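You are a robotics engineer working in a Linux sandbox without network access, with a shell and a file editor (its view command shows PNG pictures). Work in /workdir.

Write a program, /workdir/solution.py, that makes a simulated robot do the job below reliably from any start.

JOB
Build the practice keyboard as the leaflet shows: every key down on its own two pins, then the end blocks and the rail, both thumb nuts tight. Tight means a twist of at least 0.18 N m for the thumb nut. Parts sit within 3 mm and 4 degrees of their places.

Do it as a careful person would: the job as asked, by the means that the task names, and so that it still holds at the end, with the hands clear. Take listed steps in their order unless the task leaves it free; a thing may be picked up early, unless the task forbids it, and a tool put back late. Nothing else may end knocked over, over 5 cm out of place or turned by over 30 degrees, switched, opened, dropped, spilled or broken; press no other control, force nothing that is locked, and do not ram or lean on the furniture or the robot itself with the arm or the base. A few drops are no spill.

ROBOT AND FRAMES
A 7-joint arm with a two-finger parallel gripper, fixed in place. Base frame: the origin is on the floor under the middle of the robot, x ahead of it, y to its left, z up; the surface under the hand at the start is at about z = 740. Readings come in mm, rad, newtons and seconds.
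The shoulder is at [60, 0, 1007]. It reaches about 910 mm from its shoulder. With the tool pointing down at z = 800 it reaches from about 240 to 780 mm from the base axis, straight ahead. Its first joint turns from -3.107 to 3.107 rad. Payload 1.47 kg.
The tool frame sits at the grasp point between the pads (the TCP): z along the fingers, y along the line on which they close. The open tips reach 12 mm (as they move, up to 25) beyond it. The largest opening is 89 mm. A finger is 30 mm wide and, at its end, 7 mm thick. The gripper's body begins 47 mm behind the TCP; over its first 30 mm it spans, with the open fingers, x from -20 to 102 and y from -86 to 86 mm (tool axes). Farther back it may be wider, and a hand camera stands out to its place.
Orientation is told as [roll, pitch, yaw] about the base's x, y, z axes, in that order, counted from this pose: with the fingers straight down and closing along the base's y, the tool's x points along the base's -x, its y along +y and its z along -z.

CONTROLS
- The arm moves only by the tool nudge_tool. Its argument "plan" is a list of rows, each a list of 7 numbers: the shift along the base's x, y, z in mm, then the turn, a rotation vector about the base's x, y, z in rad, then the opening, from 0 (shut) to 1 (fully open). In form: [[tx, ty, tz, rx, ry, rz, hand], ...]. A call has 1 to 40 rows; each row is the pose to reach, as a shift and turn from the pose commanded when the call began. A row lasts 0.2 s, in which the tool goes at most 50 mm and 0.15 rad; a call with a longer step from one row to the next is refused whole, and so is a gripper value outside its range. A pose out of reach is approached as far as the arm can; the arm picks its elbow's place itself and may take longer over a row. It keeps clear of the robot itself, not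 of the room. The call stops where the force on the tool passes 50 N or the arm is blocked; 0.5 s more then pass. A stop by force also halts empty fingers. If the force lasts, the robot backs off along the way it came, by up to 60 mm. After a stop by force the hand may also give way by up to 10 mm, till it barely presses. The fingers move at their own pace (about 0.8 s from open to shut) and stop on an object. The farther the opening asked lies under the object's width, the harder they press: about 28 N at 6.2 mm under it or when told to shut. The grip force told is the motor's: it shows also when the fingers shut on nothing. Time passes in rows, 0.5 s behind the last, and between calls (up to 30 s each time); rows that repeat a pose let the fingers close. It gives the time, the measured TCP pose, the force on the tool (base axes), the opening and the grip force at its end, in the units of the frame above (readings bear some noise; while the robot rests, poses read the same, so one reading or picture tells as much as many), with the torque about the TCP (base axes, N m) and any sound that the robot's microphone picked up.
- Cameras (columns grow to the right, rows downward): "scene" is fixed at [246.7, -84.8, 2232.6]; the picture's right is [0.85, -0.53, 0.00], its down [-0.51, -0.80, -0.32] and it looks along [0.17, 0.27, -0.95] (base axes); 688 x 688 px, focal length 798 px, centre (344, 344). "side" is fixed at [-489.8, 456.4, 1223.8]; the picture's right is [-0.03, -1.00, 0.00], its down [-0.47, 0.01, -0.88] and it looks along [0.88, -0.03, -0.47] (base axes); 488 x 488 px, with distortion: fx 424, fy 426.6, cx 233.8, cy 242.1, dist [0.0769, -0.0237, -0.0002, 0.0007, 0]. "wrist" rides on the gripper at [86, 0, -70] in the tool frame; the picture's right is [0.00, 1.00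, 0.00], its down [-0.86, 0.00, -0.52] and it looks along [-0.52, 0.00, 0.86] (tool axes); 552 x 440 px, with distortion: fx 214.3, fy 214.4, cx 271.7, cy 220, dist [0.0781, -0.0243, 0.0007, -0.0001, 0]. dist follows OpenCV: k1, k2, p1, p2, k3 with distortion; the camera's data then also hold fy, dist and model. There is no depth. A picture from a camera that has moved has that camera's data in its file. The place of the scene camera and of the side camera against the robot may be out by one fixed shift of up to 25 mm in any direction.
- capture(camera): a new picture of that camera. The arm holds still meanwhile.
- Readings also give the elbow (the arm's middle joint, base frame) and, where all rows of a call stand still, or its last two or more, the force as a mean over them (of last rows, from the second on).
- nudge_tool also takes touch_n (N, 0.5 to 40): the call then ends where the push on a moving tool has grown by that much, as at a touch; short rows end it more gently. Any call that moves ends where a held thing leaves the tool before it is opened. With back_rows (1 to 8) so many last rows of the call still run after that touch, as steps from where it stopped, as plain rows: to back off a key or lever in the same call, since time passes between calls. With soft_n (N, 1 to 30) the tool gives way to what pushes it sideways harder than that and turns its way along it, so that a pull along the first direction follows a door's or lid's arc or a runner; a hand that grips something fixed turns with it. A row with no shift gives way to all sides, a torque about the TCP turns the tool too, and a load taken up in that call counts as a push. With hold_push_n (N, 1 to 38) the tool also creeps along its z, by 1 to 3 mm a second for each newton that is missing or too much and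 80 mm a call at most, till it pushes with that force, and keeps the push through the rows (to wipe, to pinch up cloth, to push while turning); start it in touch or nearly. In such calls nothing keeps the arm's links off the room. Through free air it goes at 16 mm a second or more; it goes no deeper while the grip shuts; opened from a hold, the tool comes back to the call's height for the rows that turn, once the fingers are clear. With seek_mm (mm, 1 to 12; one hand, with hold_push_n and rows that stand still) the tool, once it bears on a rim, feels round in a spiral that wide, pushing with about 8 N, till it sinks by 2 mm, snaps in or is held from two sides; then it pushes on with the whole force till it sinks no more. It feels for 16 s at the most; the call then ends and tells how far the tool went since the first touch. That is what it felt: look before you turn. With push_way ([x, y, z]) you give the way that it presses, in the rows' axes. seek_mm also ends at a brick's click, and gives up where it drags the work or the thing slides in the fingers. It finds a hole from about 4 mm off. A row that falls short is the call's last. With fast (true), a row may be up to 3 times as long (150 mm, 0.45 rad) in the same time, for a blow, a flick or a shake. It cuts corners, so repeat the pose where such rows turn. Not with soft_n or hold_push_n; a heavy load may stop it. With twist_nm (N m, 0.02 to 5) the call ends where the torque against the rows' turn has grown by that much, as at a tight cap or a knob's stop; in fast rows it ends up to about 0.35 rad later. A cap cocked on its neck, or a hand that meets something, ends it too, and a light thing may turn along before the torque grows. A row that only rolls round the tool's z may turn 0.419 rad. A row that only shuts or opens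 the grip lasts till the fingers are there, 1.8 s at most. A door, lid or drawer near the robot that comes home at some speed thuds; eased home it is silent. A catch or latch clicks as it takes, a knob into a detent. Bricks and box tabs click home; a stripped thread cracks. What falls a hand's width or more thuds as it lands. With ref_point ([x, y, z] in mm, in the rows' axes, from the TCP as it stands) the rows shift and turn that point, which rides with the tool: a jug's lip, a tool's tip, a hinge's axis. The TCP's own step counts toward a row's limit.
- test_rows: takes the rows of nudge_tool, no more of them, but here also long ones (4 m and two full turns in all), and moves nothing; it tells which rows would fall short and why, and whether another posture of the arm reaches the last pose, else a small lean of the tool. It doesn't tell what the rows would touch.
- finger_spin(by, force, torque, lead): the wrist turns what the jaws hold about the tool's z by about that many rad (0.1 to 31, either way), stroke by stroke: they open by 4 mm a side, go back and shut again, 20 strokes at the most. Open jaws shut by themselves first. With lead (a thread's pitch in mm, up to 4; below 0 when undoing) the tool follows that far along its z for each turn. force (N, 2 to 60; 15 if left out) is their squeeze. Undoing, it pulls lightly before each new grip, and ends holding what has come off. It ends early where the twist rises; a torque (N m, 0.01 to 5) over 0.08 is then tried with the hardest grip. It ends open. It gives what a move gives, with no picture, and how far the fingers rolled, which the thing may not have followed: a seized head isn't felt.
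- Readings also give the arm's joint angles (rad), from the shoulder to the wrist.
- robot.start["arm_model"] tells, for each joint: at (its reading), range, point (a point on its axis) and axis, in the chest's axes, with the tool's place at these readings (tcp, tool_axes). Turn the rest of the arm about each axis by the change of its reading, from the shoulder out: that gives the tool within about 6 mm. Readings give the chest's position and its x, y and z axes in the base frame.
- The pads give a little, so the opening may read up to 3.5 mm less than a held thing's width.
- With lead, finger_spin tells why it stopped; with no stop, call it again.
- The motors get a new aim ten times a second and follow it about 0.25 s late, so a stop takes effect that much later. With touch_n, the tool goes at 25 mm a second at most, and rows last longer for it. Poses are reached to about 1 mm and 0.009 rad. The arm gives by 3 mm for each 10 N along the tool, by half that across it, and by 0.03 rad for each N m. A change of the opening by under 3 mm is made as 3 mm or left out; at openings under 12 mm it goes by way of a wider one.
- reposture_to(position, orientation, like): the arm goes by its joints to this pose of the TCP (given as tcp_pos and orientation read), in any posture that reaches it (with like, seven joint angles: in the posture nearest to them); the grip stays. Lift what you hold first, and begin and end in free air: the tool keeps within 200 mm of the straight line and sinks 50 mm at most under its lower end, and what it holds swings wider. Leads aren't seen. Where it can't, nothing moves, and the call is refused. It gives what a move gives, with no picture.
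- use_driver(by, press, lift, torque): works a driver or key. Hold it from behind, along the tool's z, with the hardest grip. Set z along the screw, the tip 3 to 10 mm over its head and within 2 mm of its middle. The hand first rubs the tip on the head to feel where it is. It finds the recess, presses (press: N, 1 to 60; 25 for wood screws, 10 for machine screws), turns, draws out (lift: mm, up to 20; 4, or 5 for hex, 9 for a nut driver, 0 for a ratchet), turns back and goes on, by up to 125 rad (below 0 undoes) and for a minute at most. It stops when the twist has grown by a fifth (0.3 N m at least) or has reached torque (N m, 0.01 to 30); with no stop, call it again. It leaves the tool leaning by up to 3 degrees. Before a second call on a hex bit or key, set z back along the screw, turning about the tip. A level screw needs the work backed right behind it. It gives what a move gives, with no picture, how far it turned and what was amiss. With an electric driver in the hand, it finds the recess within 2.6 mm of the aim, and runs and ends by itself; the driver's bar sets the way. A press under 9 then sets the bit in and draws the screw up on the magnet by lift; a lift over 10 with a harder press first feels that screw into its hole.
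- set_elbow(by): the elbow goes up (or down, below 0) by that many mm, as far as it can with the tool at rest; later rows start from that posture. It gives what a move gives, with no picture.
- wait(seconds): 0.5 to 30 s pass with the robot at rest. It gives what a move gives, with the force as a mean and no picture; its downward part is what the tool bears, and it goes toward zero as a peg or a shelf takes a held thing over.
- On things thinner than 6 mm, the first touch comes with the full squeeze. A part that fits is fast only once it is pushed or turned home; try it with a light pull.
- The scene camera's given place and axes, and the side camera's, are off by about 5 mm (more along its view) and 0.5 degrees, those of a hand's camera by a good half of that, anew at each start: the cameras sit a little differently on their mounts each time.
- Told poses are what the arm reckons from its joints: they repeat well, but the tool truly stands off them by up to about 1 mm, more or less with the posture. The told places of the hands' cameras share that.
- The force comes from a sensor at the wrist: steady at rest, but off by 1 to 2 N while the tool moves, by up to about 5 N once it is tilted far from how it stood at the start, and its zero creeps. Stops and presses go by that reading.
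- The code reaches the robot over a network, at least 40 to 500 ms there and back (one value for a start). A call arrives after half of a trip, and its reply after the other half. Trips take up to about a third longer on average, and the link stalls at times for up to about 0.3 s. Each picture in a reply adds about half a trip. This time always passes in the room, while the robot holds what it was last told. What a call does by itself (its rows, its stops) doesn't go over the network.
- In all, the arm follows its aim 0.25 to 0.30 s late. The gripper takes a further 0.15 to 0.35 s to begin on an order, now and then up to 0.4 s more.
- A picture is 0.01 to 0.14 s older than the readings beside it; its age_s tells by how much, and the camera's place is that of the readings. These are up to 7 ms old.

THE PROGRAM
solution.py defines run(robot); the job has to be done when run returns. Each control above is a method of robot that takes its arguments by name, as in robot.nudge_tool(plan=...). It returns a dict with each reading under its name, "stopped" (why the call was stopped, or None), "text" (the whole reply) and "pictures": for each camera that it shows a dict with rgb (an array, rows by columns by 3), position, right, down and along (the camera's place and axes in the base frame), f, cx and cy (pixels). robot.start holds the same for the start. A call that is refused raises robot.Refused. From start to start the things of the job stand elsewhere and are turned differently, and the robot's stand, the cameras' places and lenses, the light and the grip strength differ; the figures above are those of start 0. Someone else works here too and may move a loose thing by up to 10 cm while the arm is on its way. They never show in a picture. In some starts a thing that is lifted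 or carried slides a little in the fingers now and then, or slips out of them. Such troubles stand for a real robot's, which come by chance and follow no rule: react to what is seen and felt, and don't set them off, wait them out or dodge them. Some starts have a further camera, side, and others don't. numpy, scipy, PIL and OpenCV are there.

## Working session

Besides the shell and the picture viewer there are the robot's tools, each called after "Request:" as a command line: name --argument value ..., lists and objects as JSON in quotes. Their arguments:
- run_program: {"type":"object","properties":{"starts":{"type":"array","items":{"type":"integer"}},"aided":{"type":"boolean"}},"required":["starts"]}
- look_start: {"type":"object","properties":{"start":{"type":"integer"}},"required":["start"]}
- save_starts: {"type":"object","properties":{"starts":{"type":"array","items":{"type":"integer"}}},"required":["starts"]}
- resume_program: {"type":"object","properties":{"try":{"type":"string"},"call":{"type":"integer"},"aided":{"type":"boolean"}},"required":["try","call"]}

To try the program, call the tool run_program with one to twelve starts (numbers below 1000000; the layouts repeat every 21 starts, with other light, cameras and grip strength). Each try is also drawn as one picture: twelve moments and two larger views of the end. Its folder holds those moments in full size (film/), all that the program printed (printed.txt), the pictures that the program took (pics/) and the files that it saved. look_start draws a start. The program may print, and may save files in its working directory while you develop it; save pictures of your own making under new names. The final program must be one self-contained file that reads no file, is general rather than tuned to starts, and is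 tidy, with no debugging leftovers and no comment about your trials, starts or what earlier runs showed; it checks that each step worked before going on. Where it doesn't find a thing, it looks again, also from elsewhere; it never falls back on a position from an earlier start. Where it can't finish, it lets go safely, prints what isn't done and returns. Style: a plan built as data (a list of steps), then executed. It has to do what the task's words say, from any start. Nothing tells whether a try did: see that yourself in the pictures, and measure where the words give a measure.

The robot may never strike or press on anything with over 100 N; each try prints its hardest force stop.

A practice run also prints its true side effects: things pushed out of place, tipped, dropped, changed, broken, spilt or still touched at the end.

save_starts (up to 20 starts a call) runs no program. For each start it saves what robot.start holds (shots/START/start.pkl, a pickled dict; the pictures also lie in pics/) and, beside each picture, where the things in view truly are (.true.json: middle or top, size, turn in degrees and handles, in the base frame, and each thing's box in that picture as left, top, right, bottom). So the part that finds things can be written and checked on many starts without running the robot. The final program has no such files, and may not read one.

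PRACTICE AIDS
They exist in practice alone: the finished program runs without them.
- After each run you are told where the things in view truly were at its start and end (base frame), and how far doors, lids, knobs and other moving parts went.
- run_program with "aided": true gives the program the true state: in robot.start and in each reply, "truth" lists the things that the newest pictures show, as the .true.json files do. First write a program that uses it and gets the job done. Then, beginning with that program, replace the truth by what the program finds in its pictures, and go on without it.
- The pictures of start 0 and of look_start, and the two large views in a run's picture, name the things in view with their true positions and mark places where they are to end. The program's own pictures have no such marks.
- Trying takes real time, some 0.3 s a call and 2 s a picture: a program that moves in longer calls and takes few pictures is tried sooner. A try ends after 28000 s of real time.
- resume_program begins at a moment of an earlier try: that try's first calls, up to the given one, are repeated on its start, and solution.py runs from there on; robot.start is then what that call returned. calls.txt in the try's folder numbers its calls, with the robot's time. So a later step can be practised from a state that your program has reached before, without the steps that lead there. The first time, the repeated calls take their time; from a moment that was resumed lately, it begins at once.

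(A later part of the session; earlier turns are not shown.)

```bash
cd /workdir && cat src/2_vision.py
```

```text
# ---------------------------------------------------------------------------- pictures

# Means and spreads of log(red / green), log(blue / green), log(green), less those of the table.
COLOURS = {
    "green": [((0.0, 0.0, -0.05), (0.06, 0.06, 0.35)), ((0.02, -0.04, -0.9), (0.08, 0.1, 0.5)),
              ((-0.17, -0.11, -0.3), (0.1, 0.08, 0.4))],
    "ivory": [((0.22, 0.13, 0.58), (0.05, 0.06, 0.25))],
    "wood": [((0.37, -0.16, 0.25), (0.07, 0.09, 0.25)), ((0.28, -0.02, 0.6), (0.06, 0.06, 0.15))],
    "flank": [((0.36, -0.36, -0.7), (0.09, 0.14, 0.35))],
    "red": [((1.08, 0.22, -0.85), (0.17, 0.1, 0.3)), ((0.72, 0.22, -0.25), (0.12, 0.07, 0.2))],
    "black": [((0.21, 0.14, -1.1), (0.06, 0.1, 0.55))],
    "mahogany": [((0.58, 0.06, -0.9), (0.15, 0.1, 0.4)), ((0.38, 0.15, -0.15), (0.07, 0.06, 0.25))],
    "brass": [((0.52, -1.0, -0.1), (0.14, 0.32, 0.35)), ((0.25, -0.4, 0.7), (0.12, 0.25, 0.15))],
}

GRID, CELLS = 4, 600                # the table is mapped in so many cells of so many mm each way


def log_colours(rgb):
    logs = np.log(cv2.GaussianBlur(rgb.astype(np.float32), (0, 0), 0.6) + 6)
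    return np.dstack([logs[..., 0] - logs[..., 1], logs[..., 2] - logs[..., 1], logs[..., 1]])


def table_colour(rgb):
    """The green of the table in this picture, against which all other colours are told."""
    colours = log_colours(rgb).reshape(-1, 3)
    lit = colours[colours[:, 2] > 3.7]
    limit = min(np.percentile(lit[:, 0], 8) + 0.07, -0.02)
    return np.median(lit[lit[:, 0] < limit], axis=0)


def told_pose(picture):
    axes = np.column_stack([picture["right"], picture["down"], picture["along"]])
    return pose(picture["position"], turn_of(axes))


def sample(image, uv):
    """The image at the pixel places uv; 0 outside of it."""
    flat_uv = uv.reshape(-1, 2).astype(np.float32)
    count = len(flat_uv)
    flat_uv = np.vstack([flat_uv, np.zeros((1024 - count % 1024, 2), np.float32)]).reshape(-1, 1024, 2)
    values = cv2.remap(image, flat_uv, None, cv2.INTER_LINEAR)
    return values.reshape(-1, *image.shape[2:])[:count].reshape(uv.shape[:-1] + image.shape[2:])


def hidden(points, eye, boxes):
    """Which of the points are hidden from the eye by the boxes (all in one frame)."""
    rays = eye - points
    rays = np.where(np.abs(rays) < 1e-9, 1e-9, rays)
    covered = np.zeros(len(points), bool)
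    for box in boxes:
        low, high = np.reshape(box, (3, 2)).T
        a, b = (low + 0.05 - points) / rays, (high - 0.05 - points) / rays
        enter, leave = np.minimum(a, b).max(1), np.maximum(a, b).min(1)
        covered |= (leave > np.maximum(enter, 0)) & (enter < 1)
    return covered


class View:
    """A picture with the pose of its camera and the solids that are known to be in its way."""

    def __init__(self, picture, camera, green, tool=None):
        self.image = picture["rgb"].astype(np.float32)
        self.camera, self.tool = camera, tool
        self.focal = np.array([picture["f"], picture.get("fy", picture["f"])])
        self.centre = np.array([picture["cx"], picture["cy"]]) - 0.45
        self.lens = np.array(picture.get("dist", np.zeros(5)), float)
        self.solids = []                                    # (pose, boxes)
        self.colours = log_colours(picture["rgb"]) - green.astype(np.float32)
        likely = {name: sum(np.exp(-0.5 * (((self.colours - np.float32(mean)) / np.float32(spread)) ** 2).sum(2))
                            for mean, spread in modes) for name, modes in COLOURS.items()}
        total = sum(likely.values()) + 1e-4
        self.chance = {name: value / total for name, value in likely.items()}
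        self.chance["dot"] = 1 - self.chance["ivory"]
        brightness = self.colours[..., 2]
        around = cv2.dilate(brightness, np.ones((9, 9), np.uint8))
        self.chance["hole"] = np.clip((around - brightness) / 0.5, 0, 1) * (brightness < -0.4)

    def pixels(self, seen):
        """The pixel places of points that are given in the camera's frame."""
        depth = np.maximum(seen[..., 2], 1e-3)
        x, y = seen[..., 0] / depth, seen[..., 1] / depth
        r2 = np.minimum(x * x + y * y, 3.2)
        k1, k2, p1, p2, k3 = self.lens
        gain = 1 + r2 * (k1 + r2 * (k2 + r2 * k3))
        bent = np.stack([x * gain + 2 * p1 * x * y + p2 * (r2 + 2 * x * x),
                         y * gain + p1 * (r2 + 2 * y * y) + 2 * p2 * x * y], -1)
        return np.clip(bent * self.focal + self.centre, -1e4, 1e4)

    def project(self, points):
        return self.pixels(apply(inv(self.camera), points))

    def shows(self, points):
        uv = self.project(points)
        free = (uv > 3).all(1) & (uv < np.array(self.image.shape[1::-1]) - 4).all(1)
        for T, boxes in self.solids:
            back = inv(T)
            free &= ~hidden(apply(back, points), apply(back, self.camera[:3, 3]), boxes)
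        return free

    def chance_at(self, colour, points):
        if colour.startswith("not "):
            return 1 - self.chance_at(colour[4:], points)
        return sample(self.chance[colour], self.project(points))


def match(view, probes, places, level):
    """How well the probes fit at each of the places (x, y, yaw): from 0 to 1."""
    cos, sin = np.cos(places[:, 2:3]), np.sin(places[:, 2:3])
    score = np.ones(len(places))
    for colour, points in probes:
        x, y, z = points.T
        world = np.stack([places[:, :1] + cos * x - sin * y, places[:, 1:2] + sin * x + cos * y,
                          np.broadcast_to(level + z, (len(places), len(z)))], -1)
        score *= 0.02 + view.chance_at(colour, world.astype(np.float32)).mean(1)
    return score ** (1 / len(probes))


def polish(view, probes, place, level, steps=((3, 0.04), (2, 0.025), (1.5, 0.015), (1, 0.01), (0.7, 0.005))):
    """Climbs to the best match near a place, by steps of (shift, turn)."""
    for shift, turn in steps:
        places = place + lattice(*[np.arange(-2, 3)] * 3) * (shift, shift, turn)
        scores = match(view, probes, places, level)
        weights = np.exp((scores - scores.max()) / 0.004)
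        place = weights @ places / weights.sum()
    return scores.max(), place


def search(view, shape, level, spots):
    """The poses at which the shape lies on the table, with its anchor among the spots; best first."""
    colour, anchor_y = shape.anchor
    spots = spots[view.chance_at(colour, np.c_[spots, np.full(len(spots), level + shape.height)]) > 0.45]
    spots = spots[::len(spots) // 2500 + 1]
    yaws = np.zeros(1) if shape is THUMB_NUT else np.arange(0, 2 * np.pi if anchor_y else np.pi, np.radians(5))
    if shape is THUMB_NUT:
        spots = (spots[:, None] + lattice((-4, 4), (-4, 4))).reshape(-1, 2)
    if not len(spots):
        return []
    places = np.vstack([np.c_[spots + anchor_y * np.array([np.sin(yaw), -np.cos(yaw)]), np.full(len(spots), yaw)]
                        for yaw in yaws])
    rough = [(name, points[::len(points) // 6 + 1]) for name, points in shape.probes]
    scores = np.concatenate([match(view, rough, chunk, level) for chunk in np.array_split(places, len(yaws))])
    anchors = np.tile(spots, (len(yaws), 1))
    found = []
    for _ in range(30):
        best = scores.argmax()
        if scores[best] < 0.6 * shape.least_match:
            break
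        scores[norm(anchors - anchors[best], axis=1) < max(16, shape.width)] = 0
        score, (x, y, yaw) = polish(view, shape.probes, places[best], level)
        if score > shape.least_match:
            found.append((score, flat(x, y, level, yaw)))
    kept = []
    for score, T in sorted(found, key=lambda hit: -hit[0]):
        offsets = [np.abs(apply(inv(other), T[:3, 3])) for _, other in kept]
        if all(x > 15 or y > shape.half_length + 8 for x, y, _ in offsets):
            kept.append((score, T))
    return kept


def search_bed(view, keyboard, level, spots):
    """The best match and pose of the keyboard, as far as it is built, among the spots."""
    faces = [(colour, np.array(corners)) for colour, corners, *_ in keyboard.faces]
    groups = {}
    for x, y in lattice(np.arange(-122, 123, 6.1), np.arange(-95, 96, 9.5)):
        depths = [cv2.pointPolygonTest(corners[:, :2].astype(np.float32), (x, y), True) for _, corners in faces]
        over = [(corners[0, 2], -depth, colour) for depth, (colour, corners) in zip(depths, faces) if depth > -2]
        z, outside, colour = max(over)
        if outside < -3:
            groups.setdefault((colour, y > 0), []).append((x, y, z))
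    rim = np.vstack([lattice((-140, 140), np.linspace(-90, 90, 5), [BOARD_TOP]),
                     lattice(np.linspace(-110, 110, 5), (-113, 113), [BOARD_TOP])])
    chance = np.random.default_rng(0)
    probes = [(colour, chance.permutation(points)[:40]) for (colour, _), points in groups.items() if len(points) > 12]
    probes += [("green", chance.permutation(rim))] * 2
    rough = [(colour, points[:7]) for colour, points in probes[:-1]]
    places = np.vstack([np.c_[spots, np.full(len(spots), yaw)] for yaw in np.arange(0, 2 * np.pi, 0.09)])
    scores = np.concatenate([match(view, rough, chunk, level) for chunk in np.array_split(places, 70)])
    steps = ((5, 0.05), (3, 0.025), (2, 0.015), (1, 0.01))
    score, (x, y, yaw) = max((polish(view, probes, places[i], level, steps) for i in np.argsort(-scores)[:5]),
                             key=lambda hit: hit[0])
    return score, flat(x, y, level, yaw)


def name_white_key(view, T):
    """Which white key lies at T, by the hue of its dot and by its outline, and its pose."""
    grid = lattice(np.arange(-17, 17.1, 2), (-90, -87, -58, -52, -30, -5, 20), [20])
    guesses = []
    for key in WHITE_KEYS.values():
        _, (x, y, yaw) = polish(view, key.probes, np.r_[T[:2, 3], yaw_of(T)], T[2, 3], ((2, 0.02), (1, 0.01)))
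        place = flat(x, y, T[2, 3], yaw)
        head, hue = key.dot
        dot = np.array(disc(head, -73.3, 20, 6) + disc(head, -73.3, 20, 4))
        red, blue, _ = sample(view.colours, view.project(apply(place, dot))).mean(0) - COLOURS["ivory"][0][0]
        inside = hidden(grid - (0, 0, 1), np.array([0, 0, 1e5]), key.boxes)
        misfit = np.abs(view.chance_at("ivory", apply(place, grid)) - inside).mean()
        guesses.append((abs(wrap(np.arctan2(blue, red) - np.radians(hue))) + 4 * misfit, key, place))
    return min(guesses, key=lambda guess: guess[0])[1:]


def find_parts(view, shapes, level, spots):
    """The parts of these shapes that lie on the table among the spots, as (shape, pose)."""
    parts = []
    if any(shape.dot for shape in shapes):
        parts += [name_white_key(view, T) for _, T in search(view, WHITE_KEY, level, spots)]
    for shape in shapes:
        if not shape.dot:
            parts += [(shape, T) for _, T in search(view, shape, level, spots)]
    return parts


def table_spots(view, level):
    """A grid of the places within the arm's reach that the view shows on the table."""
    green = cv2.morphologyEx((view.chance["green"] > 0.8).astype(np.uint8), cv2.MORPH_OPEN, np.ones((7, 7)))
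    count, labels, stats, _ = cv2.connectedComponentsWithStats(green)
    spots = lattice(np.arange(-400, 1100, GRID), np.arange(-1000, 1000, GRID))
    if count < 2:
        return spots[:0]
    areas = stats[1:, cv2.CC_STAT_AREA]
    patches = np.isin(labels, 1 + np.flatnonzero(areas > 0.15 * areas.max()))
    hull = cv2.convexHull(np.argwhere(patches)[:, ::-1].astype(np.int32))
    table = cv2.fillConvexPoly(np.zeros(green.shape, np.float32), hull, 1)
    spots = spots[norm(spots, axis=1) < 1080]
    return spots[sample(table, view.project(np.c_[spots, np.full(len(spots), level)])) > 0.5]


def find_leaflet(view, level, spots):
    """The leaflet's pose and how well it matches."""
    def on_sheet(across, up):
        return np.array([(x, s * LEAFLET_RUN, s * LEAFLET_RISE) for x in across for s in up])

    across = np.linspace(-200, 200, 7)
    probes = [("ivory", on_sheet(across, (0.04, 0.3, 0.6, 0.96))),
              ("ivory", on_sheet((-202, 202), np.linspace(0.05, 0.95, 6))),
              ("green", lattice(across, [-10], [0])),
              ("not ivory", np.vstack([on_sheet((-224, 224), (0.1, 0.4, 0.7)), on_sheet(across, [1.06])]))]
    places = np.array([(x, y, np.arctan2(y, x) - np.pi / 2 + turn)
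                       for x, y in spots for turn in np.arange(-1.3, 1.31, 0.1)])
    scores = match(view, probes, places, level)
    steps = [(10, 0.05), (6, 0.03), (4, 0.02), (2, 0.01)]
    score, (x, y, yaw) = max((polish(view, probes, places[i], level, steps) for i in np.argsort(-scores)[:6]),
                             key=lambda hit: hit[0])
    return score, flat(x, y, level, yaw)


def trace(view, shape, T, reach):
    """Finds the shape's edges within reach pixels of where the pose T puts them.

    Gives the rim points found, their pixel places and normals, and how many were looked for.
    """
    visible = view.shows(apply(T, shape.rim))
    visible &= ~hidden(shape.rim, apply(inv(T), view.camera[:3, 3]), shape.boxes)
    points, colours = shape.rim[visible], shape.rim_colour[visible]
    if not len(points):
        return points, np.zeros((0, 2)), np.zeros((0, 2)), 0
    uv = view.project(apply(T, points))
    along = view.project(apply(T, points + shape.rim_along[visible])) - uv
    along /= norm(along, axis=1, keepdims=True) + 1e-9
    outward = along[:, ::-1] * (-1, 1)
    offsets = np.arange(-reach - 2.5, reach + 2.51, 0.25)
    line = uv[:, None] + offsets[:, None] * outward[:, None]
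    profile = sum(sample(view.image, line + k * along[:, None]) for k in (-0.8, 0, 0.8)) / 3
    slope = norm(profile[:, 4:] - profile[:, :-4], axis=2)
    offsets, line = offsets[2:-2], line[:, 2:-2]
    fitting = np.zeros_like(slope)
    for colour in set(colours):
        rows = colours == colour
        inner = sample(view.chance[colour], line[rows] - 1.8 * outward[rows, None])
        outer = sample(view.chance[colour], line[rows] + 1.8 * outward[rows, None])
        fitting[rows] = (0.1 + inner) * (1.4 - outer)
    peak = (slope >= np.roll(slope, 1, 1)) & (slope >= np.roll(slope, -1, 1)) & (np.abs(offsets) <= reach)
    merit = peak * np.sqrt(slope) * fitting * np.exp(-0.5 * (offsets / reach) ** 2)
    rows, best = np.arange(len(points)), merit.argmax(1)
    top = slope[rows, best]
    weight = np.maximum(slope - 0.5 * top[:, None], 0) * (np.abs(offsets - offsets[best, None]) <= 1.5)
    shift = weight @ offsets / (weight.sum(1) + 1e-9)
    good = (top > 4) & (merit[rows, best] > 0)
    return points[good], (uv + shift[:, None] * outward)[good], outward[good], len(points)


def adjust(views, shape, arrange, spread, reaches):
    """Fits numbers x, expected within spread of 0, to the shape's edges in the views.

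    arrange(x) puts the views' cameras in place and gives the shape's pose. The answer is that
    pose, x, and the share of the visible edges that were found where the fit puts them.
    """
    spread = np.array(spread, float)
    scaled = np.zeros(len(spread))

    def misses(scaled):
        T = arrange(scaled * spread)
        return np.concatenate([((view.project(apply(T, points)) - uv) * outward).sum(1)
                               for view, (points, uv, outward, _) in zip(views, edges)])

    def costs(scaled):
        miss = misses(scaled) / max(0.35, reach / 5)
        return np.r_[0.6 * np.sign(miss) * np.sqrt(np.log1p(miss ** 2)), scaled]

    for reach in reaches:
        edges = [trace(view, shape, arrange(scaled * spread), reach) for view in views]
        scaled = least_squares(costs, scaled, max_nfev=10).x
    looked_for = sum(count for *_, count in edges)
    share = (np.abs(misses(scaled)) < 0.8).sum() / max(looked_for, 25)
    return arrange(scaled * spread), scaled * spread, share


def refine(view, shape, T, spread, reaches=(6, 4, 2.5, 1.5, 1.5)):
    """The shape's pose near T from its edges, and the share of them that fit."""
    T, _, share = adjust([view], shape, lambda x: T @ nudged(x), spread, reaches)
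    return T, share
```

```bash
cd /workdir && cat src/3_arm.py
```

```text
# ---------------------------------------------------------------------------- the arm

DOWN = np.diag([-1.0, 1.0, -1.0, 1.0])                      # the tool at orientation [0, 0, 0]
FULL_OPENING = 89.0
ROW_SHIFT, ROW_TURN, MOST_ROWS = 45.0, 0.135, 40
CAMERA_MOUNT = pose((86.25, 0, -70), turn_of(np.array([[0, -0.8559, -0.5172], [1, 0, 0], [0, -0.5172, 0.8559]])))


def tip_depth(opening):
    """How far the finger tips reach beyond the TCP; the fingers swing on 55 mm links."""
    return np.sqrt(55.0 ** 2 - (opening / 2 - 9) ** 2) - 30


def hand_boxes(opening):
    """The hand, without its camera, as boxes in the tool frame."""
    inner, tip = opening / 2, tip_depth(opening)
    fingers = [(-16, 16, inner - 0.5, inner + 9, -60, tip + 1), (-21, 21, inner, inner + 16, -60, tip - 18),
               (-24, 24, inner + 2, inner + 44, -80, tip - 40)]
    mirrored = [(x0, x1, -y1, -y0, z0, z1) for x0, x1, y0, y1, z0, z1 in fingers]
    return fingers + mirrored + [(-40, 42, -66, 66, -150, -46)]


def hand_points(opening):
    boxes = hand_boxes(opening) + [(40, 110, -30, 30, -130, -47), (-50, 50, -50, 50, -260, -150)]
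    return np.vstack([box_points(box, 45) for box in boxes])


def finger_tips(opening):
    return lattice((-15, 15), (-opening / 2 - 7, opening / 2 + 7), [tip_depth(opening)])


class Kinematics:
    """The arm's geometry, to tell beforehand which poses it reaches and how."""

    def __init__(self, start):
        model = start["arm_model"]
        chest = pose(start["chest position"], turn_of(np.array(start["chest axes"]).T))
        self.zero, self.limits = np.array(model["at"]), np.array(model["range"])
        self.points = apply(chest, model["point"])
        self.axes = np.array(model["axis"]) @ chest[:3, :3].T
        self.axes /= norm(self.axes, axis=1, keepdims=True)
        self.tool = chest @ pose(model["tcp"], turn_of(np.array(model["tool_axes"]).T))
        self.shoulder, elbow, wrist = self.points[[1, 3, 5]]
        self.stretch = norm(elbow - self.shoulder) + norm(wrist - elbow)
        x, y, self.wrist_z = apply(inv(self.tool), wrist)
        self.wrist_offset = np.hypot(x, y)

    def forward(self, joints):
        """The tool's pose, and each joint's point and axis."""
        T, points, axes = np.eye(4), [], []
        for point, axis, angle in zip(self.points, self.axes, joints - self.zero):
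            points.append(T[:3, :3] @ point + T[:3, 3])
            axes.append(T[:3, :3] @ axis)
            turn = pose(turn=axis * angle)
            turn[:3, 3] = point - turn[:3, :3] @ point
            T = T @ turn
        return T @ self.tool, np.array(points), np.array(axes)

    def spare_reach(self, T):
        x, y, z = apply(inv(T), self.shoulder)
        return self.stretch - np.hypot(np.hypot(x, y) - self.wrist_offset, z - self.wrist_z)

    def polar(self, T):
        """Bearing and radius from the shoulder, height, wrist twist, and the lean about the tool's x and y."""
        x, y = T[:2, 3] - self.shoulder[:2]
        bearing = np.arctan2(y, x)
        R = T @ DOWN
        axis = np.cross(R[2, :3], (0, 0, 1))
        lean = axis / (norm(axis) + 1e-12) * np.arctan2(norm(axis), R[2, 2])
        twist = wrap(np.pi + bearing - yaw_of(R @ pose(turn=-lean)))
        return np.array([bearing, np.hypot(x, y), T[2, 3], twist, -lean[0], lean[1]])

    def from_polar(self, bearing, radius, height, twist=0.0, lean_x=0.0, lean_y=0.0):
        return (flat(*self.shoulder[:2], 0, bearing) @ flat(radius, 0, height, np.pi - twist) @ DOWN
                @ pose(turn=(lean_x, lean_y, 0)))

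    def solve(self, T):
        """Joint angles that reach T with the elbow well up, or None."""
        if self.spare_reach(T) < 7:
            return None
        bearing, _, _, twist, _, _ = self.polar(T)
        low, high = self.limits[:, 0] + 0.07, self.limits[:, 1] - 0.07
        for last in (twist, twist - np.sign(twist) * 2 * np.pi)[:1 + (abs(twist) > 2.4)]:
            joints = np.clip([bearing, 0.4, 0, 1.5, 0, 1.1, last], low, high)
            for _ in range(50):
                tool, points, axes = self.forward(joints)
                error = np.r_[(T - tool)[:3, 3] / 300, turn_of(T @ inv(tool))]
                if np.abs(error).max() < 1e-3:
                    break
                free = np.array([1, 1, 0.15, 1, 1, 1, 1]) * np.where((joints <= low) | (joints >= high), 0.02, 1)
                rates = np.vstack([np.cross(axes, tool[:3, 3] - points).T / 300, axes.T]) * free
                step = free * (rates.T @ np.linalg.solve(rates @ rates.T + 1e-5 * np.eye(6), error))
                joints = np.clip(joints + step * min(1, 0.4 / np.abs(step).max()), low, high)
            else:
                continue
            if abs(joints[2]) < 0.9:
                return joints
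        return None


class Arm:
    """Moves the tool. tool is where it was measured, aim where it is commanded to be."""

    def __init__(self, robot):
        self.robot = robot
        self.kinematics = Kinematics(robot.start)
        self.hand = 1.0
        self.note(robot.start)

    def note(self, reply):
        self.reply = reply
        self.tool = pose(reply["tcp_pos"], Rotation.from_euler("xyz", reply["orientation"]).as_rotvec()) @ DOWN
        self.aim = self.tool
        self.joints = np.array(reply["joint angles"])
        self.opening = reply["gripper_width"]

    def follow(self, poses, **options):
        """Runs through the poses, a row each; tells whether nothing stopped it."""
        for first in range(0, len(poses), MOST_ROWS):
            rows = poses[first:first + MOST_ROWS]
            plan = [[*map(float, (T - self.aim)[:3, 3]), *map(float, turn_of(T @ inv(self.aim))), self.hand]
                    for T in rows]
            self.note(self.robot.nudge_tool(plan=plan, **options))
            shift, turn = norm((self.tool - rows[-1])[:3, 3]), norm(turn_of(self.tool @ inv(rows[-1])))
            if self.reply["stopped"] or "out of reach" in self.reply["text"] and (shift > 3 or turn > 0.03):
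                return False
            if shift < 2.5 and turn < 0.02:
                self.aim = between(rows[-1], self.tool, 0.25)
        return True

    @staticmethod
    def rows(start, end, step=ROW_SHIFT):
        count = int(max(norm((end - start)[:3, 3]) / step, norm(turn_of(end @ inv(start))) / ROW_TURN)) + 1
        return [between(start, end, (i + 1) / count) for i in range(count)]

    def move(self, *targets, step=ROW_SHIFT):
        """Goes straight from target to target through free air."""
        poses = [self.aim]
        for target in targets:
            poses += self.rows(poses[-1], target, step)
        if not self.follow(poses[1:]):
            raise Trouble(f"a move was stopped: {self.reply['stopped'] or 'out of reach'}")

    def feel_to(self, target, force, step=5.0):
        """Goes straight to the target; tells whether it got there without a touch of that force."""
        return self.follow(self.rows(self.aim, target, step), touch_n=force)

    def rise_to(self, height, step=ROW_SHIFT):
        if self.aim[2, 3] < height - 1:
            self.move(raised(self.aim, height - self.aim[2, 3]), step=step)

    def settle(self, target, spots, within):
        """Closes in on the target till the spots (tool frame) are that near to their places.

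        The arm leaves out steps of under a millimetre or half a degree, so it backs off and
        comes in again, a little differently each time.
        """
        for k in range(14):
            miss = norm((apply(target, spots) - apply(self.tool, spots))[:, :2], axis=1)
            if (miss < np.multiply(within, 1 + 0.05 * k)).all() and abs((self.tool - target)[2, 3]) < 1.2:
                return
            away = pose((2.2 * np.cos(2.4 * k), 2.2 * np.sin(2.4 * k), 1.5)) @ target
            self.move(away @ pose(turn=(0, 0, (0.013 + 0.001 * k) * (-1) ** k)), target, step=10)

    def aim_jaws(self, opening):
        """Sets the opening that the next rows ask for."""
        self.hand = float(np.clip(opening / FULL_OPENING, 0, 1))

    def jaws(self, opening):
        self.aim_jaws(opening)
        self.follow([self.aim] * 2)

    def path(self, target, height, inward):
        """Up to the height, round the shoulder with the wrist inside its range, and down."""
        start, end = self.kinematics.polar(self.aim), self.kinematics.polar(target)
        start[3] = self.joints[6] + wrap(start[3] - self.joints[6])
        joints = self.kinematics.solve(target)
        if joints is None:
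            raise Trouble("a pose is out of reach")
        end[3] = joints[6] + wrap(end[3] - joints[6])
        start[2] = end[2] = max(height, min(start[2], end[2]))
        stations = [start, end]
        if inward:
            radius = max(min(start[1], end[1]) - inward, 300)
            stations[1:1] = [np.r_[s[0], radius, s[2:]] for s in (start, end)]
        poses = self.rows(self.aim, self.kinematics.from_polar(*start))
        for a, b in zip(stations, stations[1:]):
            swing, out, _, twist, *lean = b - a
            turn = abs(swing - twist) + norm(lean)
            count = int(max(np.hypot(swing * max(a[1], b[1]), out) / ROW_SHIFT, turn / ROW_TURN)) + 1
            poses += [self.kinematics.from_polar(*(a + (b - a) * (i + 1) / count)) for i in range(count)]
        return poses + self.rows(poses[-1], target, 25)

    def reposture(self, target, joints):
        orientation = Rotation.from_matrix((target @ DOWN)[:3, :3]).as_euler("xyz")
        try:
            self.note(self.robot.reposture_to(position=target[:3, 3].tolist(), orientation=orientation.tolist(),
                                              like=joints.tolist()))
        except self.robot.Refused:
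            pass

    def solids(self):
        """The arm and the hand as (pose, boxes), for what they hide."""
        points = np.vstack([self.kinematics.forward(self.joints)[1][[0, 1, 3, 5]], apply(self.tool, (0, 0, -100))])
        links = np.vstack([np.linspace(a, b, 6) for a, b in zip(points, points[1:])])
        return [(np.eye(4), [np.repeat(point, 2) + (-85, 85) * 3 for point in links]),
                (self.tool, hand_boxes(self.opening))]
```

```bash
cd /workdir && cat src/4_build.py
```

```text
# ---------------------------------------------------------------------------- the work

NOMINAL_TABLE = 740.0
TRAVEL_HEIGHT = 135.0           # of the TCP over the table: what it holds clears the studs
HOLD = pose(turn=(0, 0, -np.pi / 2)) @ DOWN                 # the tool on a part, camera to the rear
ON_TABLE = (6, 6, 1.0, 0.3, 0.3, 5)                         # how far a pose may be off, as for nudged()
ROUND_ON_TABLE = (6, 6, 1.0, 0.3, 0.3, 0.01)
ON_BED = (3, 3, 0.7, 0.05, 0.05, 1.5)
IN_SEAT = (2, 2, 0.7, 0.3, 0.3, 1.5)
FIRM_IN_JAWS = (0.8, 2, 0.3, 0.2, 0.5, 1)
LOOSE_IN_JAWS = (0.8, 4, 2, 4, 0.7, 1)
PLAY = 12.0                     # how much wider than a part the jaws open
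CROWDED = 0.1                   # the share of the table under the fingers that may look taken up
THREAD_TOP, NUT_PITCH, NUT_TORQUE = 64.0, 1.0, 0.28


def cells(spots):
    """The index of the spots in a map of the table."""
    return tuple(np.clip(np.round(spots / GRID).astype(int) + CELLS // 2, 0, CELLS - 1).T)


def grip_on(shape):
    """The tool's pose in the frame of a part that it holds for fitting."""
    return pose((0, shape.grip_y, shape.grip_z + tip_depth(shape.width))) @ HOLD


@dataclass(eq=False)
class Step:
    name: str
    shape: Shape
    seat: np.ndarray            # the part's pose on the key bed
    pin_top: float              # the highest thing that it goes on to
    release: float              # how low its underside has to be before it is let go
    under_fingers: float        # the highest thing that the finger tips come down over


class Builder:
    def __init__(self, robot):
        self.robot, self.arm = robot, Arm(robot)
        self.kinematics = self.arm.kinematics
        pictures = robot.start["pictures"]
        self.green = {name: table_colour(pictures[name]["rgb"]) for name in ("scene", "wrist")}
        self.scene_camera = told_pose(pictures["scene"])
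        self.mount = CAMERA_MOUNT
        self.level = NOMINAL_TABLE
        self.bed = self.leaflet = None
        self.table = None                                   # a grid of spots on the table
        self.free = np.zeros((CELLS, CELLS), bool)          # where the table was seen bare
        self.loose = []                                     # (shape, pose) of parts seen on the table
        self.done = []                                      # steps whose parts are on the bed
        self.held = None                                    # (shape, its pose in the tool frame)

    # ------------------------------------------------------------------ looking

    def scene_view(self):
        picture = self.robot.capture(camera="scene")["pictures"]["scene"]
        view = View(picture, self.scene_camera, self.green["scene"])
        view.solids += self.arm.solids()
        return view

    def wrist_view(self):
        picture = self.robot.capture(camera="wrist")["pictures"]["wrist"]
        tool = told_pose(picture) @ inv(CAMERA_MOUNT)       # its axes are told more finely than the tool's
        tool[:3, 3] = self.arm.tool[:3, 3]
        self.arm.tool = tool
        view = View(picture, tool @ self.mount, self.green["wrist"], tool)
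        view.solids.append((tool, hand_boxes(self.arm.opening)))
        return view

    def aimed_at(self, point, twist, lean, distance):
        """The tool pose from which the wrist camera looks at the point, or None if it can't be had."""
        bearing = self.kinematics.polar(pose(point))[0]
        tool = self.kinematics.from_polar(bearing, 0, 0, twist, 0, lean)
        tool[:3, 3] += point - apply(tool @ self.mount, (0, 0, distance))
        return tool if tool[2, 3] > self.level + 110 and self.can_take(tool) else None

    def lookouts(self):
        """Goes to one high place over the table after another, to see it from elsewhere."""
        middle = self.kinematics.polar(pose(np.r_[self.table.mean(0), 0]))[0]
        for swing, radius in ((0.75, 380), (-0.75, 380), (0, 330), (0.75, 600), (-0.75, 600), (0.35, 480), (-0.35, 480)):
            tool = self.kinematics.from_polar(middle + swing, radius, self.level + 310, lean_y=0.45)
            if self.can_take(tool):
                self.travel(tool)
                yield

    def survey(self):
        """Finds the leaflet and the key bed, and calibrates both cameras on the bed."""
        scene = self.scene_view()
        self.table = table_spots(scene, self.level)
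        best, places = 0, self.lookouts()
        while True:
            score, leaflet = find_leaflet(scene, self.level, self.table[(self.table % 24 == 8).all(1)])
            if score > max(best, 0.7):
                best, self.leaflet = score, leaflet
            beds = search(scene, KEY_BED, self.level, self.table)
            if beds and best > 0.88:
                break
            if next(places, "none left"):
                if beds:
                    break
                raise Trouble("the key bed is not to be seen")
            scene = self.scene_view()
        self.bed = beds[0][1]
        self.calibrate_wrist()
        seen = flat(*beds[0][1][:3, 3], yaw_of(beds[0][1]))
        rough = self.bed @ inv(seen) @ scene.camera

        def arrange(x):
            scene.camera = self.bed @ nudged(x) @ inv(self.bed) @ rough
            return self.bed

        arm, scene.solids = scene.solids, []
        adjust([scene], KEY_BED, arrange, (5, 5, 20, 0.8, 0.8, 2), (4, 2.5, 1.5))
        self.scene_camera, scene.solids = scene.camera, arm
        self.table = table_spots(scene, self.level)
        score, leaflet = find_leaflet(scene, self.level, self.table[(self.table % 24 == 8).all(1)])
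        if score > 0.7:
            self.leaflet = leaflet
        self.remember(scene, self.table)
        self.note_free(scene)

    def spot_bed(self, view, within):
        """The key bed's pose by a search of a wrist view, or None."""
        spots = self.bed[:2, 3] + lattice(*[np.arange(-within, within + 1, 5)] * 2)
        for level in self.level + np.array([0, 15, -15, 30, -30, 50, -50]):
            for _, T in search(view, KEY_BED, level, spots)[:1]:
                T, share = refine(view, KEY_BED, T, (8, 8, 12, 0.7, 0.7, 4), (10, 6, 4, 2.5, 1.5))
                if share > 0.5:
                    return T
        return None

    def calibrate_wrist(self):
        """Finds how the wrist camera sits on the hand, and the bed's pose, from several sides."""
        views, seen = [], []
        for twist, lean in ((-2.3, 0), (-1.3, 0.45), (-0.4, -0.1), (0.4, 0.4), (1.3, 0), (2.3, 0.45)):
            aims = (self.aimed_at(apply(self.bed, (0, 0, BOARD_TOP)), twist, lean, distance)
                    for distance in range(210, 400, 20))
            tool = next((aim for aim in aims if aim is not None), None)
            if tool is None:
                continue
            self.travel(tool)
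            view = self.wrist_view()
            bed = self.spot_bed(view, 150)
            if bed is not None:
                self.bed = flat(*bed[:3, 3], yaw_of(bed))
                views.append(view)
                seen.append(inv(view.camera) @ bed)
        if len(views) < 4:
            raise Trouble("the wrist camera does not see the key bed well enough")
        rough = self.bed

        def arrange(x):
            for view in views:
                view.camera = view.tool @ CAMERA_MOUNT @ nudged(x[:6])
            return rough @ nudged(np.r_[x[6:9], 0, 0, x[9]])

        def mismatch(x):
            bed, corners = arrange(x), KEY_BED.body(300)
            return np.r_[np.concatenate([(apply(view.camera @ T, corners) - apply(bed, corners)).ravel()
                                         for view, T in zip(views, seen)]), x[:6] / 3]

        guess = least_squares(mismatch, np.zeros(10), loss="soft_l1").x
        self.bed, x, share = adjust(views, KEY_BED, lambda x: arrange(guess + x),
                                    (3, 3, 3, 0.5, 0.5, 0.5, 3, 3, 3, 1), (4, 2.5, 1.5, 1.5))
        if share < 0.5:
            raise Trouble("the wrist camera's views of the key bed do not agree")
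        self.mount = CAMERA_MOUNT @ nudged((guess + x)[:6])
        self.level = self.bed[2, 3]

    def on_bed(self, T, margin=0):
        x, y, _ = np.abs(apply(inv(self.bed), T[:3, 3]))
        return x < 130 + margin and y < 103 + margin

    def remember(self, view, spots, shapes=None):
        """Notes the loose parts that the view shows, in place of older sightings of them."""
        shapes = shapes or [*WHITE_KEYS.values(), BLACK_KEY, END_BLOCK, RAIL, THUMB_NUT]
        found = [(shape, T) for shape, T in find_parts(view, shapes, self.level, spots) if not self.on_bed(T)]
        self.loose = found + [(shape, T) for shape, T in self.loose if all(apart(T, new) > 20 for _, new in found)]

    def sightings(self, shape):
        """Where a part of this shape was seen; when these give out, it looks again and from elsewhere."""
        def noted():
            while any(kind is shape for kind, _ in self.loose):
                index = min((i for i, (kind, _) in enumerate(self.loose) if kind is shape),
                            key=lambda i: apart(self.loose[i][1], self.bed))
                yield self.loose.pop(index)[1]

        yield from noted()
        self.remember(self.scene_view(), self.table)
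        yield from noted()
        for _ in self.lookouts():
            self.remember(self.scene_view(), self.table)
            yield from noted()
        for _ in self.lookouts():
            self.remember(self.wrist_view(), self.table, [shape])
            yield from noted()

    def measure_loose(self, view, shape, near):
        """The exact pose of the part that lies nearest to a sighting, or None."""
        spots = near[:2, 3] + lattice(*[np.arange(-180, 181, 3)] * 2)
        found = [(kind, T) for kind, T in find_parts(view, [shape], self.level, spots) if not self.on_bed(T)]
        for T in sorted((T for kind, T in found if kind is shape), key=lambda T: apart(T, near)):
            ways = [T, T @ flat(0, 0, 0, np.pi)] if shape is END_BLOCK else [T]
            fits = [refine(view, shape, way, ON_TABLE) for way in ways]
            if shape is END_BLOCK:
                bore = np.array(disc(0, 58.1, 31, 2))
                fits.sort(key=lambda fit: -view.chance_at("hole", apply(fit[0], bore)).mean())
            T, share = fits[0]
            if share > 0.45:
                return flat(*T[:2, 3], self.level, yaw_of(T))
        return None

    def measure_held(self, view):
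        """Measures how the part sits between the fingers, where it may have slid."""
        shape, guess = self.held
        if self.arm.opening < 6:
            self.held = None
            raise Trouble("it has slipped out of the fingers")
        T, best = refine(view, shape, view.tool @ guess, FIRM_IN_JAWS, (6, 3, 1.5, 1.5))
        if best > 0.72:
            # The grip tells height and pitch better than a picture does: only the hole's line of sight is taken.
            seen = inv(view.tool) @ T
            hole, eye, up = (0, shape.holes[0], shape.height), self.mount[:3, 3], guess[:3, 2]
            sight, seen = apply(seen, hole) - eye, guess @ flat(0, 0, 0, yaw_of(inv(guess) @ seen))
            expected = apply(seen, hole) - eye
            seen[:3, 3] += sight * (expected @ up) / (sight @ up) - expected
            self.held = shape, seen
            return
        starts = lattice((0, -8, 8, -16, 16), (0, -5), (0, -0.09, 0.09, -0.2, 0.2, -0.35, 0.35))
        for along, up, pitch in sorted(starts, key=lambda start: norm(start * (1, 2, 70))):
            slid = pose((along, 0, -up), (0, pitch, 0)) @ guess
            seen, share = refine(view, shape, view.tool @ slid, LOOSE_IN_JAWS, (9, 5, 2.5, 1.5, 1.5))
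            if share > best + 0.04:
                T, best = seen, share
            if best > 0.82:
                break
        if best < 0.5:
            raise Trouble("it is not to be seen between the fingers")
        self.held = shape, inv(view.tool) @ T

    def measure_bed(self, view):
        """Follows the key bed, which is loose and may have been moved; tells whether the view shows it."""
        if self.held:
            view.solids.append((view.tool @ self.held[1], grown(self.held[0].boxes, 2)))
        keyboard = assembled((step.shape, step.seat) for step in self.done)

        def guesses():
            yield self.bed, (3, 2, 1.5, 1.5)
            yield self.bed, (12, 8, 5, 3, 2, 1.5)
            spots = self.bed[:2, 3] + lattice(*[np.arange(-150, 151, 7)] * 2)
            yield search_bed(view, keyboard, self.level, spots)[1], (10, 6, 4, 2.5, 1.5, 1.5)

        for guess, reaches in guesses():
            T, share = refine(view, keyboard, raised(guess, self.level - guess[2, 3]), ON_BED, reaches)
            if share > 0.62:
                self.bed = flat(*T[:3, 3], yaw_of(T))
                return True
        return False

    def find_bed(self):
        """Finds the key bed again, from farther off and from several sides."""
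        for twist, lean in ((0, 0), (1.5, 0.2), (-1.5, 0.2), (2.6, 0), (0, 0.4)):
            aims = (self.aimed_at(self.bed[:3, 3], twist, lean, distance) for distance in (330, 290, 380))
            tool = next((aim for aim in aims if aim is not None), None)
            if tool is not None:
                self.travel(tool)
                if self.measure_bed(self.wrist_view()):
                    return
        raise Trouble("the key bed is not to be seen")

    # ------------------------------------------------------------------ getting about

    def clearance(self, points):
        """How far the points stay from the leaflet."""
        if self.leaflet is None:
            return np.inf
        x, y, z = apply(inv(self.leaflet), points).T
        before = (z * LEAFLET_RUN - y * LEAFLET_RISE) / np.hypot(LEAFLET_RUN, LEAFLET_RISE)
        return np.max([np.abs(x) - LEAFLET_HALF, before, z - LEAFLET_RISE, y - LEAFLET_RUN - 60], axis=0).min()

    def can_take(self, tool, opening=FULL_OPENING, margin=15):
        """Whether the arm reaches the pose and stays clear of the leaflet in it."""
        if self.clearance(apply(tool, hand_points(opening))) < margin:
            return False
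        joints = self.kinematics.solve(tool)
        if joints is None:
            return False
        elbow, wrist = self.kinematics.forward(joints)[1][[3, 5]]
        return self.clearance(np.linspace(elbow, wrist, 6)) > 75

    def carried_points(self):
        """Points of the hand and of what it holds, in the tool frame."""
        if not self.held:
            return hand_points(FULL_OPENING)
        return np.vstack([hand_points(self.arm.opening), apply(self.held[1], self.held[0].body())])

    def free_way(self, target):
        """The rows of the shortest way to the pose that is clear of the leaflet and high over the studs."""
        points, ends = self.carried_points(), (self.arm.aim, target)
        wanted = min(25, *(self.clearance(apply(T, points)) - 3 for T in ends))
        hanging = max(T[2, 3] - apply(T, points)[:, 2].min() for T in self.arm.path(target, 0, 0))
< truncated lines 303-399 >
...inematics.spare_reach(raised(T @ tool, 35)) < 9:
                continue
            across, sideways, depth = apply(inv(tool), body).T
            sideways = sideways[(np.abs(across) < 22) & (depth < tip_depth(width) + 2)]
            opening = max(np.ptp(sideways), width) + PLAY
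            tool = T @ tool @ pose((0, (sideways.max() + sideways.min()) / 2, 0))
            tool = raised(tool, max(0, self.level + 3 - apply(tool, finger_tips(min(opening, FULL_OPENING)))[:, 2].min()))
            if opening > FULL_OPENING or apply(tool, hand_points(opening))[:, 2].min() < self.level + 0.5:
                continue
            taken_up = crowding(tool, opening)
            if (best is None or taken_up < best[0] - 0.03) and self.can_grip(tool, opening):
                best = taken_up, (tool, opening, width, inv(placed(0, 0)))
            patience -= best is not None
            if best is not None and (best[0] < CROWDED or not patience):
                break
        if best is None:
            raise Trouble("it lies out of reach")
        return best[1]

    def examine(self, shape, T):
        """Looks closely at a sighting; gives the part's exact pose, or None if it isn't there, and the view."""
        self.arm.aim_jaws(FULL_OPENING)
        for _ in range(3):
            way = next(self.plain_grips(shape, T), None)
            if way is not None:
                tool = self.over(way @ grip_on(shape))
            else:
                aims = (self.aimed_at(T[:3, 3], twist, lean, distance) for distance in (220, 260, 310, 380)
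                        for twist, lean in ((0, 0.55), (0, 0.8), (0, 1.0), (0, 1.2), (2.7, 0), (-2.7, 0), (1.6, 0), (-1.6, 0)))
                tool = next((aim for aim in aims if aim is not None), None)
                if tool is None:
                    return None, None
            self.travel(tool)
            view = self.wrist_view()
            found = self.measure_loose(view, shape, T)
            if found is None or apart(found, T) < 20 and (shape is not END_BLOCK or found[:2, 1] @ T[:2, 1] > 0):
                break
            T = found
        return found, view

    def locate(self, shape):
        for sighting in self.sightings(shape):
            T, view = self.examine(shape, sighting)
            if T is not None:
                view.solids.append((T, grown(shape.boxes, 2 if shape is not THUMB_NUT else 5)))
                return T, view
        raise Trouble(f"no {shape.name} is to be seen on the table")

    def take(self, shape, T, tool, opening, width, sitting):
        """Shuts the jaws on the part at T with the tool at that pose, and lifts it."""
        self.loose.insert(0, (shape, T))
        self.arm.aim_jaws(opening)
        self.travel(self.over(tool))
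        self.arm.move(raised(tool, 35), step=25)
        seen, share = refine(self.wrist_view(), shape, T, ON_TABLE if shape is not THUMB_NUT else ROUND_ON_TABLE)
        if share < 0.45:
            raise Trouble("it is no longer where it was seen")
        tool = flat(*seen[:2, 3], T[2, 3], yaw_of(seen)) @ inv(T) @ tool
        self.arm.move(raised(tool, 33), step=10)
        if not self.arm.feel_to(tool, 6):
            raise Trouble("the fingers met something on their way down")
        self.arm.jaws(0)
        if not width - 5.5 < self.arm.opening < max(width + 2.5, opening - PLAY - 2):
            raise Trouble(f"the grip is {self.arm.opening:.0f} mm wide instead of {width:.0f}")
        self.loose.pop(0)
        self.held = shape, pose((inv(tool) @ self.arm.tool)[:3, 3] * (-1, 0, -1)) @ sitting
        self.arm.move(raised(self.arm.aim, 10), step=5)
        self.arm.move(raised(tool, 35), self.over(tool), step=25)
        self.measure_held(self.wrist_view())

    def note_free(self, view, near=None):
        """Notes which spots of the table the view shows bare and which taken up."""
        spots = self.table if near is None else self.table[norm(self.table - near[:2, 3], axis=1) < 170]
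        points = np.c_[spots, np.full(len(spots), self.level)]
        shown = view.shows(points)
        self.free[cells(spots[shown])] = view.chance_at("green", points[shown]) > 0.5

    def free_spot(self):
        """A bare place on the table where the held part can be laid down and then taken plainly."""
        shape, sitting = self.held
        free = self.free.copy()
        free[cells(apply(self.bed, box_points((-135, 135, -108, 108, 0, 0), 2))[:, :2])] = False
        room = cv2.distanceTransform(cv2.medianBlur(free.astype(np.uint8), 3), cv2.DIST_L2, 5) * GRID
        offsets = self.table - self.kinematics.shoulder[:2]
        middles = self.table[(norm(offsets, axis=1) > 330) & (norm(offsets, axis=1) < 680)
                             & (room[cells(self.table)] > shape.width / 2 + 12) & (self.table % (2 * GRID) == 0).all(1)]
        places = np.vstack([np.c_[middles, np.full(len(middles), yaw)] for yaw in np.arange(0, 2 * np.pi, np.pi / 18)])
        along = np.c_[-np.sin(places[:, 2]), np.cos(places[:, 2])]
        margin = np.min([room[cells(places[:, :2] + y * along)] for y in np.linspace(-1, 1, 13) * shape.half_length], axis=0)
        bearing = np.arctan2(*(places[:, :2] - self.kinematics.shoulder[:2]).T[::-1])
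        twist = wrap(np.pi + bearing - places[:, 2] - yaw_of(inv(sitting) @ DOWN))
        costs = (25 * np.maximum(shape.width / 2 + 30 - margin, 0) + 70 * np.abs(twist)
                 + 0.6 * norm(places[:, :2] - self.arm.tool[:2, 3], axis=1))
        for index in np.argsort(costs)[:3000:3]:
            T = flat(*places[index, :2], self.level, places[index, 2])
            if (margin[index] > shape.width / 2 + 12 and self.can_grip(T @ inv(sitting), shape.width + PLAY)
                    and next(self.plain_grips(shape, T), None) is not None):
                return T
        raise Trouble("there is no free place to lay it down")

    def lay_down(self):
        """Lays the held part on a bare place of the table."""
        shape = self.held[0]
        self.note_free(self.scene_view())
        spot = self.free_spot()
        for _ in range(8):
            self.travel(self.over(spot @ inv(self.held[1])))
            view = self.wrist_view()
            self.measure_held(view)
            view.solids.append((view.tool @ self.held[1], grown(shape.boxes, 5)))
            self.note_free(view, spot)
            planned, spot = spot, self.free_spot()
            if apart(spot, planned) > 40:
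                continue
            tool = spot @ inv(self.held[1])
            self.travel(self.over(tool))
            self.arm.feel_to(raised(tool, 35), 4)
            if self.arm.reply["stopped"] is None:
                self.arm.feel_to(raised(tool, -1), 4, 3)
            if (self.arm.tool - tool)[2, 3] < 6:
                self.arm.jaws(self.arm.opening + PLAY)
                self.held = None
                self.loose.insert(0, (shape, spot))
                self.arm.move(raised(self.arm.aim, 35), self.over(tool), step=15)
                return
            self.arm.move(raised(self.arm.aim, 35), self.over(tool), step=15)
            self.free[cells(apply(spot, shape.body(2))[:, :2])] = False
            spot = self.free_spot()
        raise Trouble("it can't be laid down")

    def pick(self, shape):
        """Takes a part of this shape in the grip that it is fitted with."""
        for _ in range(3):
            T, view = self.locate(shape)
            crowding = self.crowding(view, T)
            for way in self.plain_grips(shape, T):
                tool, opening = way @ grip_on(shape), shape.width + PLAY
                if crowding(tool, opening) < CROWDED:
                    return self.take(shape, way, tool, opening, shape.width, inv(grip_on(shape)))
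            self.take(shape, T, *self.reaching_grip(shape, T, crowding))
            self.lay_down()
        raise Trouble("it can't be taken in the grip that it is fitted with")

    # ------------------------------------------------------------------ fitting

    def tool_for(self, step, height):
        """The tool's pose that has the held part over its seat with its underside at this height."""
        return self.bed @ raised(step.seat, height - step.seat[2, 3]) @ inv(self.held[1])

    def held_height(self):
        return apply(inv(self.bed) @ self.arm.tool, self.held[1][:3, 3])[2]

    def hover(self, step, height):
        """Holds the part over its seat, and measures the part and the bed in one picture."""
        for _ in range(5):
            target = self.tool_for(step, height)
            if apart(target, self.arm.aim) > 8:
                self.travel(self.tool_for(step, STUD_TOP + 14))
                target = self.arm.aim
            else:
                self.arm.move(target, step=10)
            view = self.wrist_view()
            self.measure_held(view)
            if not self.measure_bed(view):
                self.find_bed()
            elif self.held_height() < height + 8 and apart(self.tool_for(step, height), target) < 8:
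                return
        raise Trouble("the key bed does not stay where it is")

    def lower(self, step):
        """Lowers the held part on its pins as far as the fingers can go; where it meets a pin, it tries beside."""
        shape = step.shape
        if shape is RAIL or shape is THUMB_NUT:
            turns = (0, np.pi) if shape is RAIL else np.arange(0, 2 * np.pi, np.pi / 2)
            step.seat = min((step.seat @ flat(0, 0, 0, turn) for turn in turns),
                            key=lambda seat: abs(self.kinematics.polar(self.bed @ seat @ HOLD)[3]))
        hover = step.pin_top + 4
        holes = np.array([(0, y, 0) for y in shape.holes])
        for k in range(12):
            self.hover(step, hover)
            radius = 0.6 * np.sqrt(k)
            aside = flat(radius * np.sin(2.4 * k), radius * np.cos(2.4 * k), 0, 0.002 * radius * (k % 3 - 1))
            target = self.tool_for(step, hover) @ self.held[1] @ aside @ inv(self.held[1])
            self.arm.settle(target, apply(self.held[1], holes), (0.4, 0.5)[:len(holes)])
            tips = apply(inv(self.held[1]), finger_tips(self.arm.opening))[:, 2].min()
            lowest = max(step.release, step.under_fingers + 1.5 - tips)
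            self.arm.feel_to(raised(self.arm.aim, lowest - self.held_height()), 4.5, 1.2)
            if self.held_height() < lowest + 2.5:
                return
            self.arm.move(raised(self.arm.aim, hover - self.held_height()), step=4)
        raise Trouble("it does not go on to its pins")

    def tighten(self):
        """Spins the held nut down till it has twice stood up to the full twist."""
        firm = 0
        for _ in range(10):
            self.arm.note(self.robot.finger_spin(by=31, torque=NUT_TORQUE, lead=NUT_PITCH))
            firm = firm + 1 if "torque asked for" in (self.arm.reply["stopped"] or "") else 0
            if firm == 2:
                return True
        return False

    def let_go(self):
        self.held = None
        self.arm.jaws(self.arm.opening + 6)
        self.arm.move(raised(self.arm.aim, 20), step=10)
        self.arm.aim_jaws(FULL_OPENING)
        self.arm.rise_to(self.level + TRAVEL_HEIGHT)

    def press_home(self, step):
        """Presses the part down with the shut fingers; gives how high it then stands over its seat."""
        top = max(box[5] for box in step.shape.boxes)
        home = self.bed @ step.seat @ pose((0, 0, top + tip_depth(0))) @ HOLD
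        self.arm.aim_jaws(0)
        self.travel(self.over(home))
        self.arm.move(raised(home, 30), step=12)
        for force in (5, 15):
            self.arm.feel_to(raised(home, -4), force, 3)
            proud = (self.arm.tool - home)[2, 3]
            if proud < 1.8:
                break
        self.arm.move(raised(home, 30), step=10)
        return proud

    def in_place(self, step):
        """Whether a picture shows the part over its seat and the fingers find it down in it."""
        view = self.wrist_view()
        view.solids.append((self.bed @ step.seat, grown(step.shape.boxes, 1)))
        if not self.measure_bed(view):
            return False
        view.solids.pop()
        seat = self.bed @ step.seat
        T, share = refine(view, step.shape, seat, IN_SEAT)
        holes = [(0, y, 0) for y in step.shape.holes]
        miss = norm((apply(T, holes) - apply(seat, holes))[:, :2], axis=1).max()
        proud = self.press_home(step)
        print("   seat", step.name, round(miss, 2), round(share, 2), round(proud, 1))
        return share > 0.5 and miss < 2.5 and abs(proud) < 2.6

    def fit(self, step):
        self.lower(step)
        tight = step.shape is not THUMB_NUT or self.tighten()
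        self.let_go()
        if not tight:
            raise Trouble("it does not get tight")
        if not self.in_place(step):
            print("NOT IN PLACE", step.name)
        self.done.append(step)

    def recover(self):
        """After a trouble: frees the hand and takes it up out of the way."""
        if self.held and self.arm.opening > 6:
            self.arm.rise_to(self.level + TRAVEL_HEIGHT, 10)
            self.lay_down()
        self.held = None
        self.arm.jaws(min(self.arm.opening + PLAY, FULL_OPENING))
        self.arm.move(raised(self.arm.aim, 20), self.over(self.arm.aim), step=15)

    def carry_out(self, step):
        for _ in range(4):
            try:
                self.pick(step.shape)
                self.fit(step)
                return True
            except Trouble as trouble:
                print(f"{step.name}: {trouble}")
                self.recover()
        return False


def key_step(name, shape, x, under_fingers):
    rear_hole = shape.half_length - 12
    return Step(name, shape, flat(x, REAR_PIN_Y - rear_hole, FELT_TOP), REAR_PIN_TOP, FELT_TOP + 1, under_fingers)


def make_plan():
    """The leaflet's steps, in its order."""
    keys_top, black_top, blocks_top = FELT_TOP + 20, FELT_TOP + 31.2, BOARD_TOP + 31
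    white = zip(WHITE_KEYS.values(), (-87.1, -58.75, -30.4, -16.95, 10.07, 36.93, 63.9, 82.25))
    black = zip(("C", "D", "F", "G", "A"), (-72.85, -44.65, -3.36, 23.5, 50.36))
    sides = (("left", -STUD_X), ("right", STUD_X))
    return [
        *(key_step(f"key {key.name}", key, x, keys_top if key.name in ("F", "high C") else FELT_TOP) for key, x in white),
        *(key_step(f"key {name} sharp", BLACK_KEY, x, keys_top) for name, x in black),
        *(Step(f"{side} end block", END_BLOCK, flat(x, -0.3, BOARD_TOP), STUD_TOP, BOARD_TOP + 1, keys_top) for side, x in sides),
        Step("rail", RAIL, flat(0, STUD_Y, blocks_top, np.pi / 2), STUD_TOP, blocks_top + 1, black_top),
        *(Step(f"{side} thumb nut", THUMB_NUT, flat(x, STUD_Y, blocks_top + 12), STUD_TOP, THREAD_TOP, blocks_top + 12)
          for side, x in sides),
    ]


def run(robot):
    builder = Builder(robot)
    builder.survey()
    for step in make_plan():
        if not builder.carry_out(step):
            return
```

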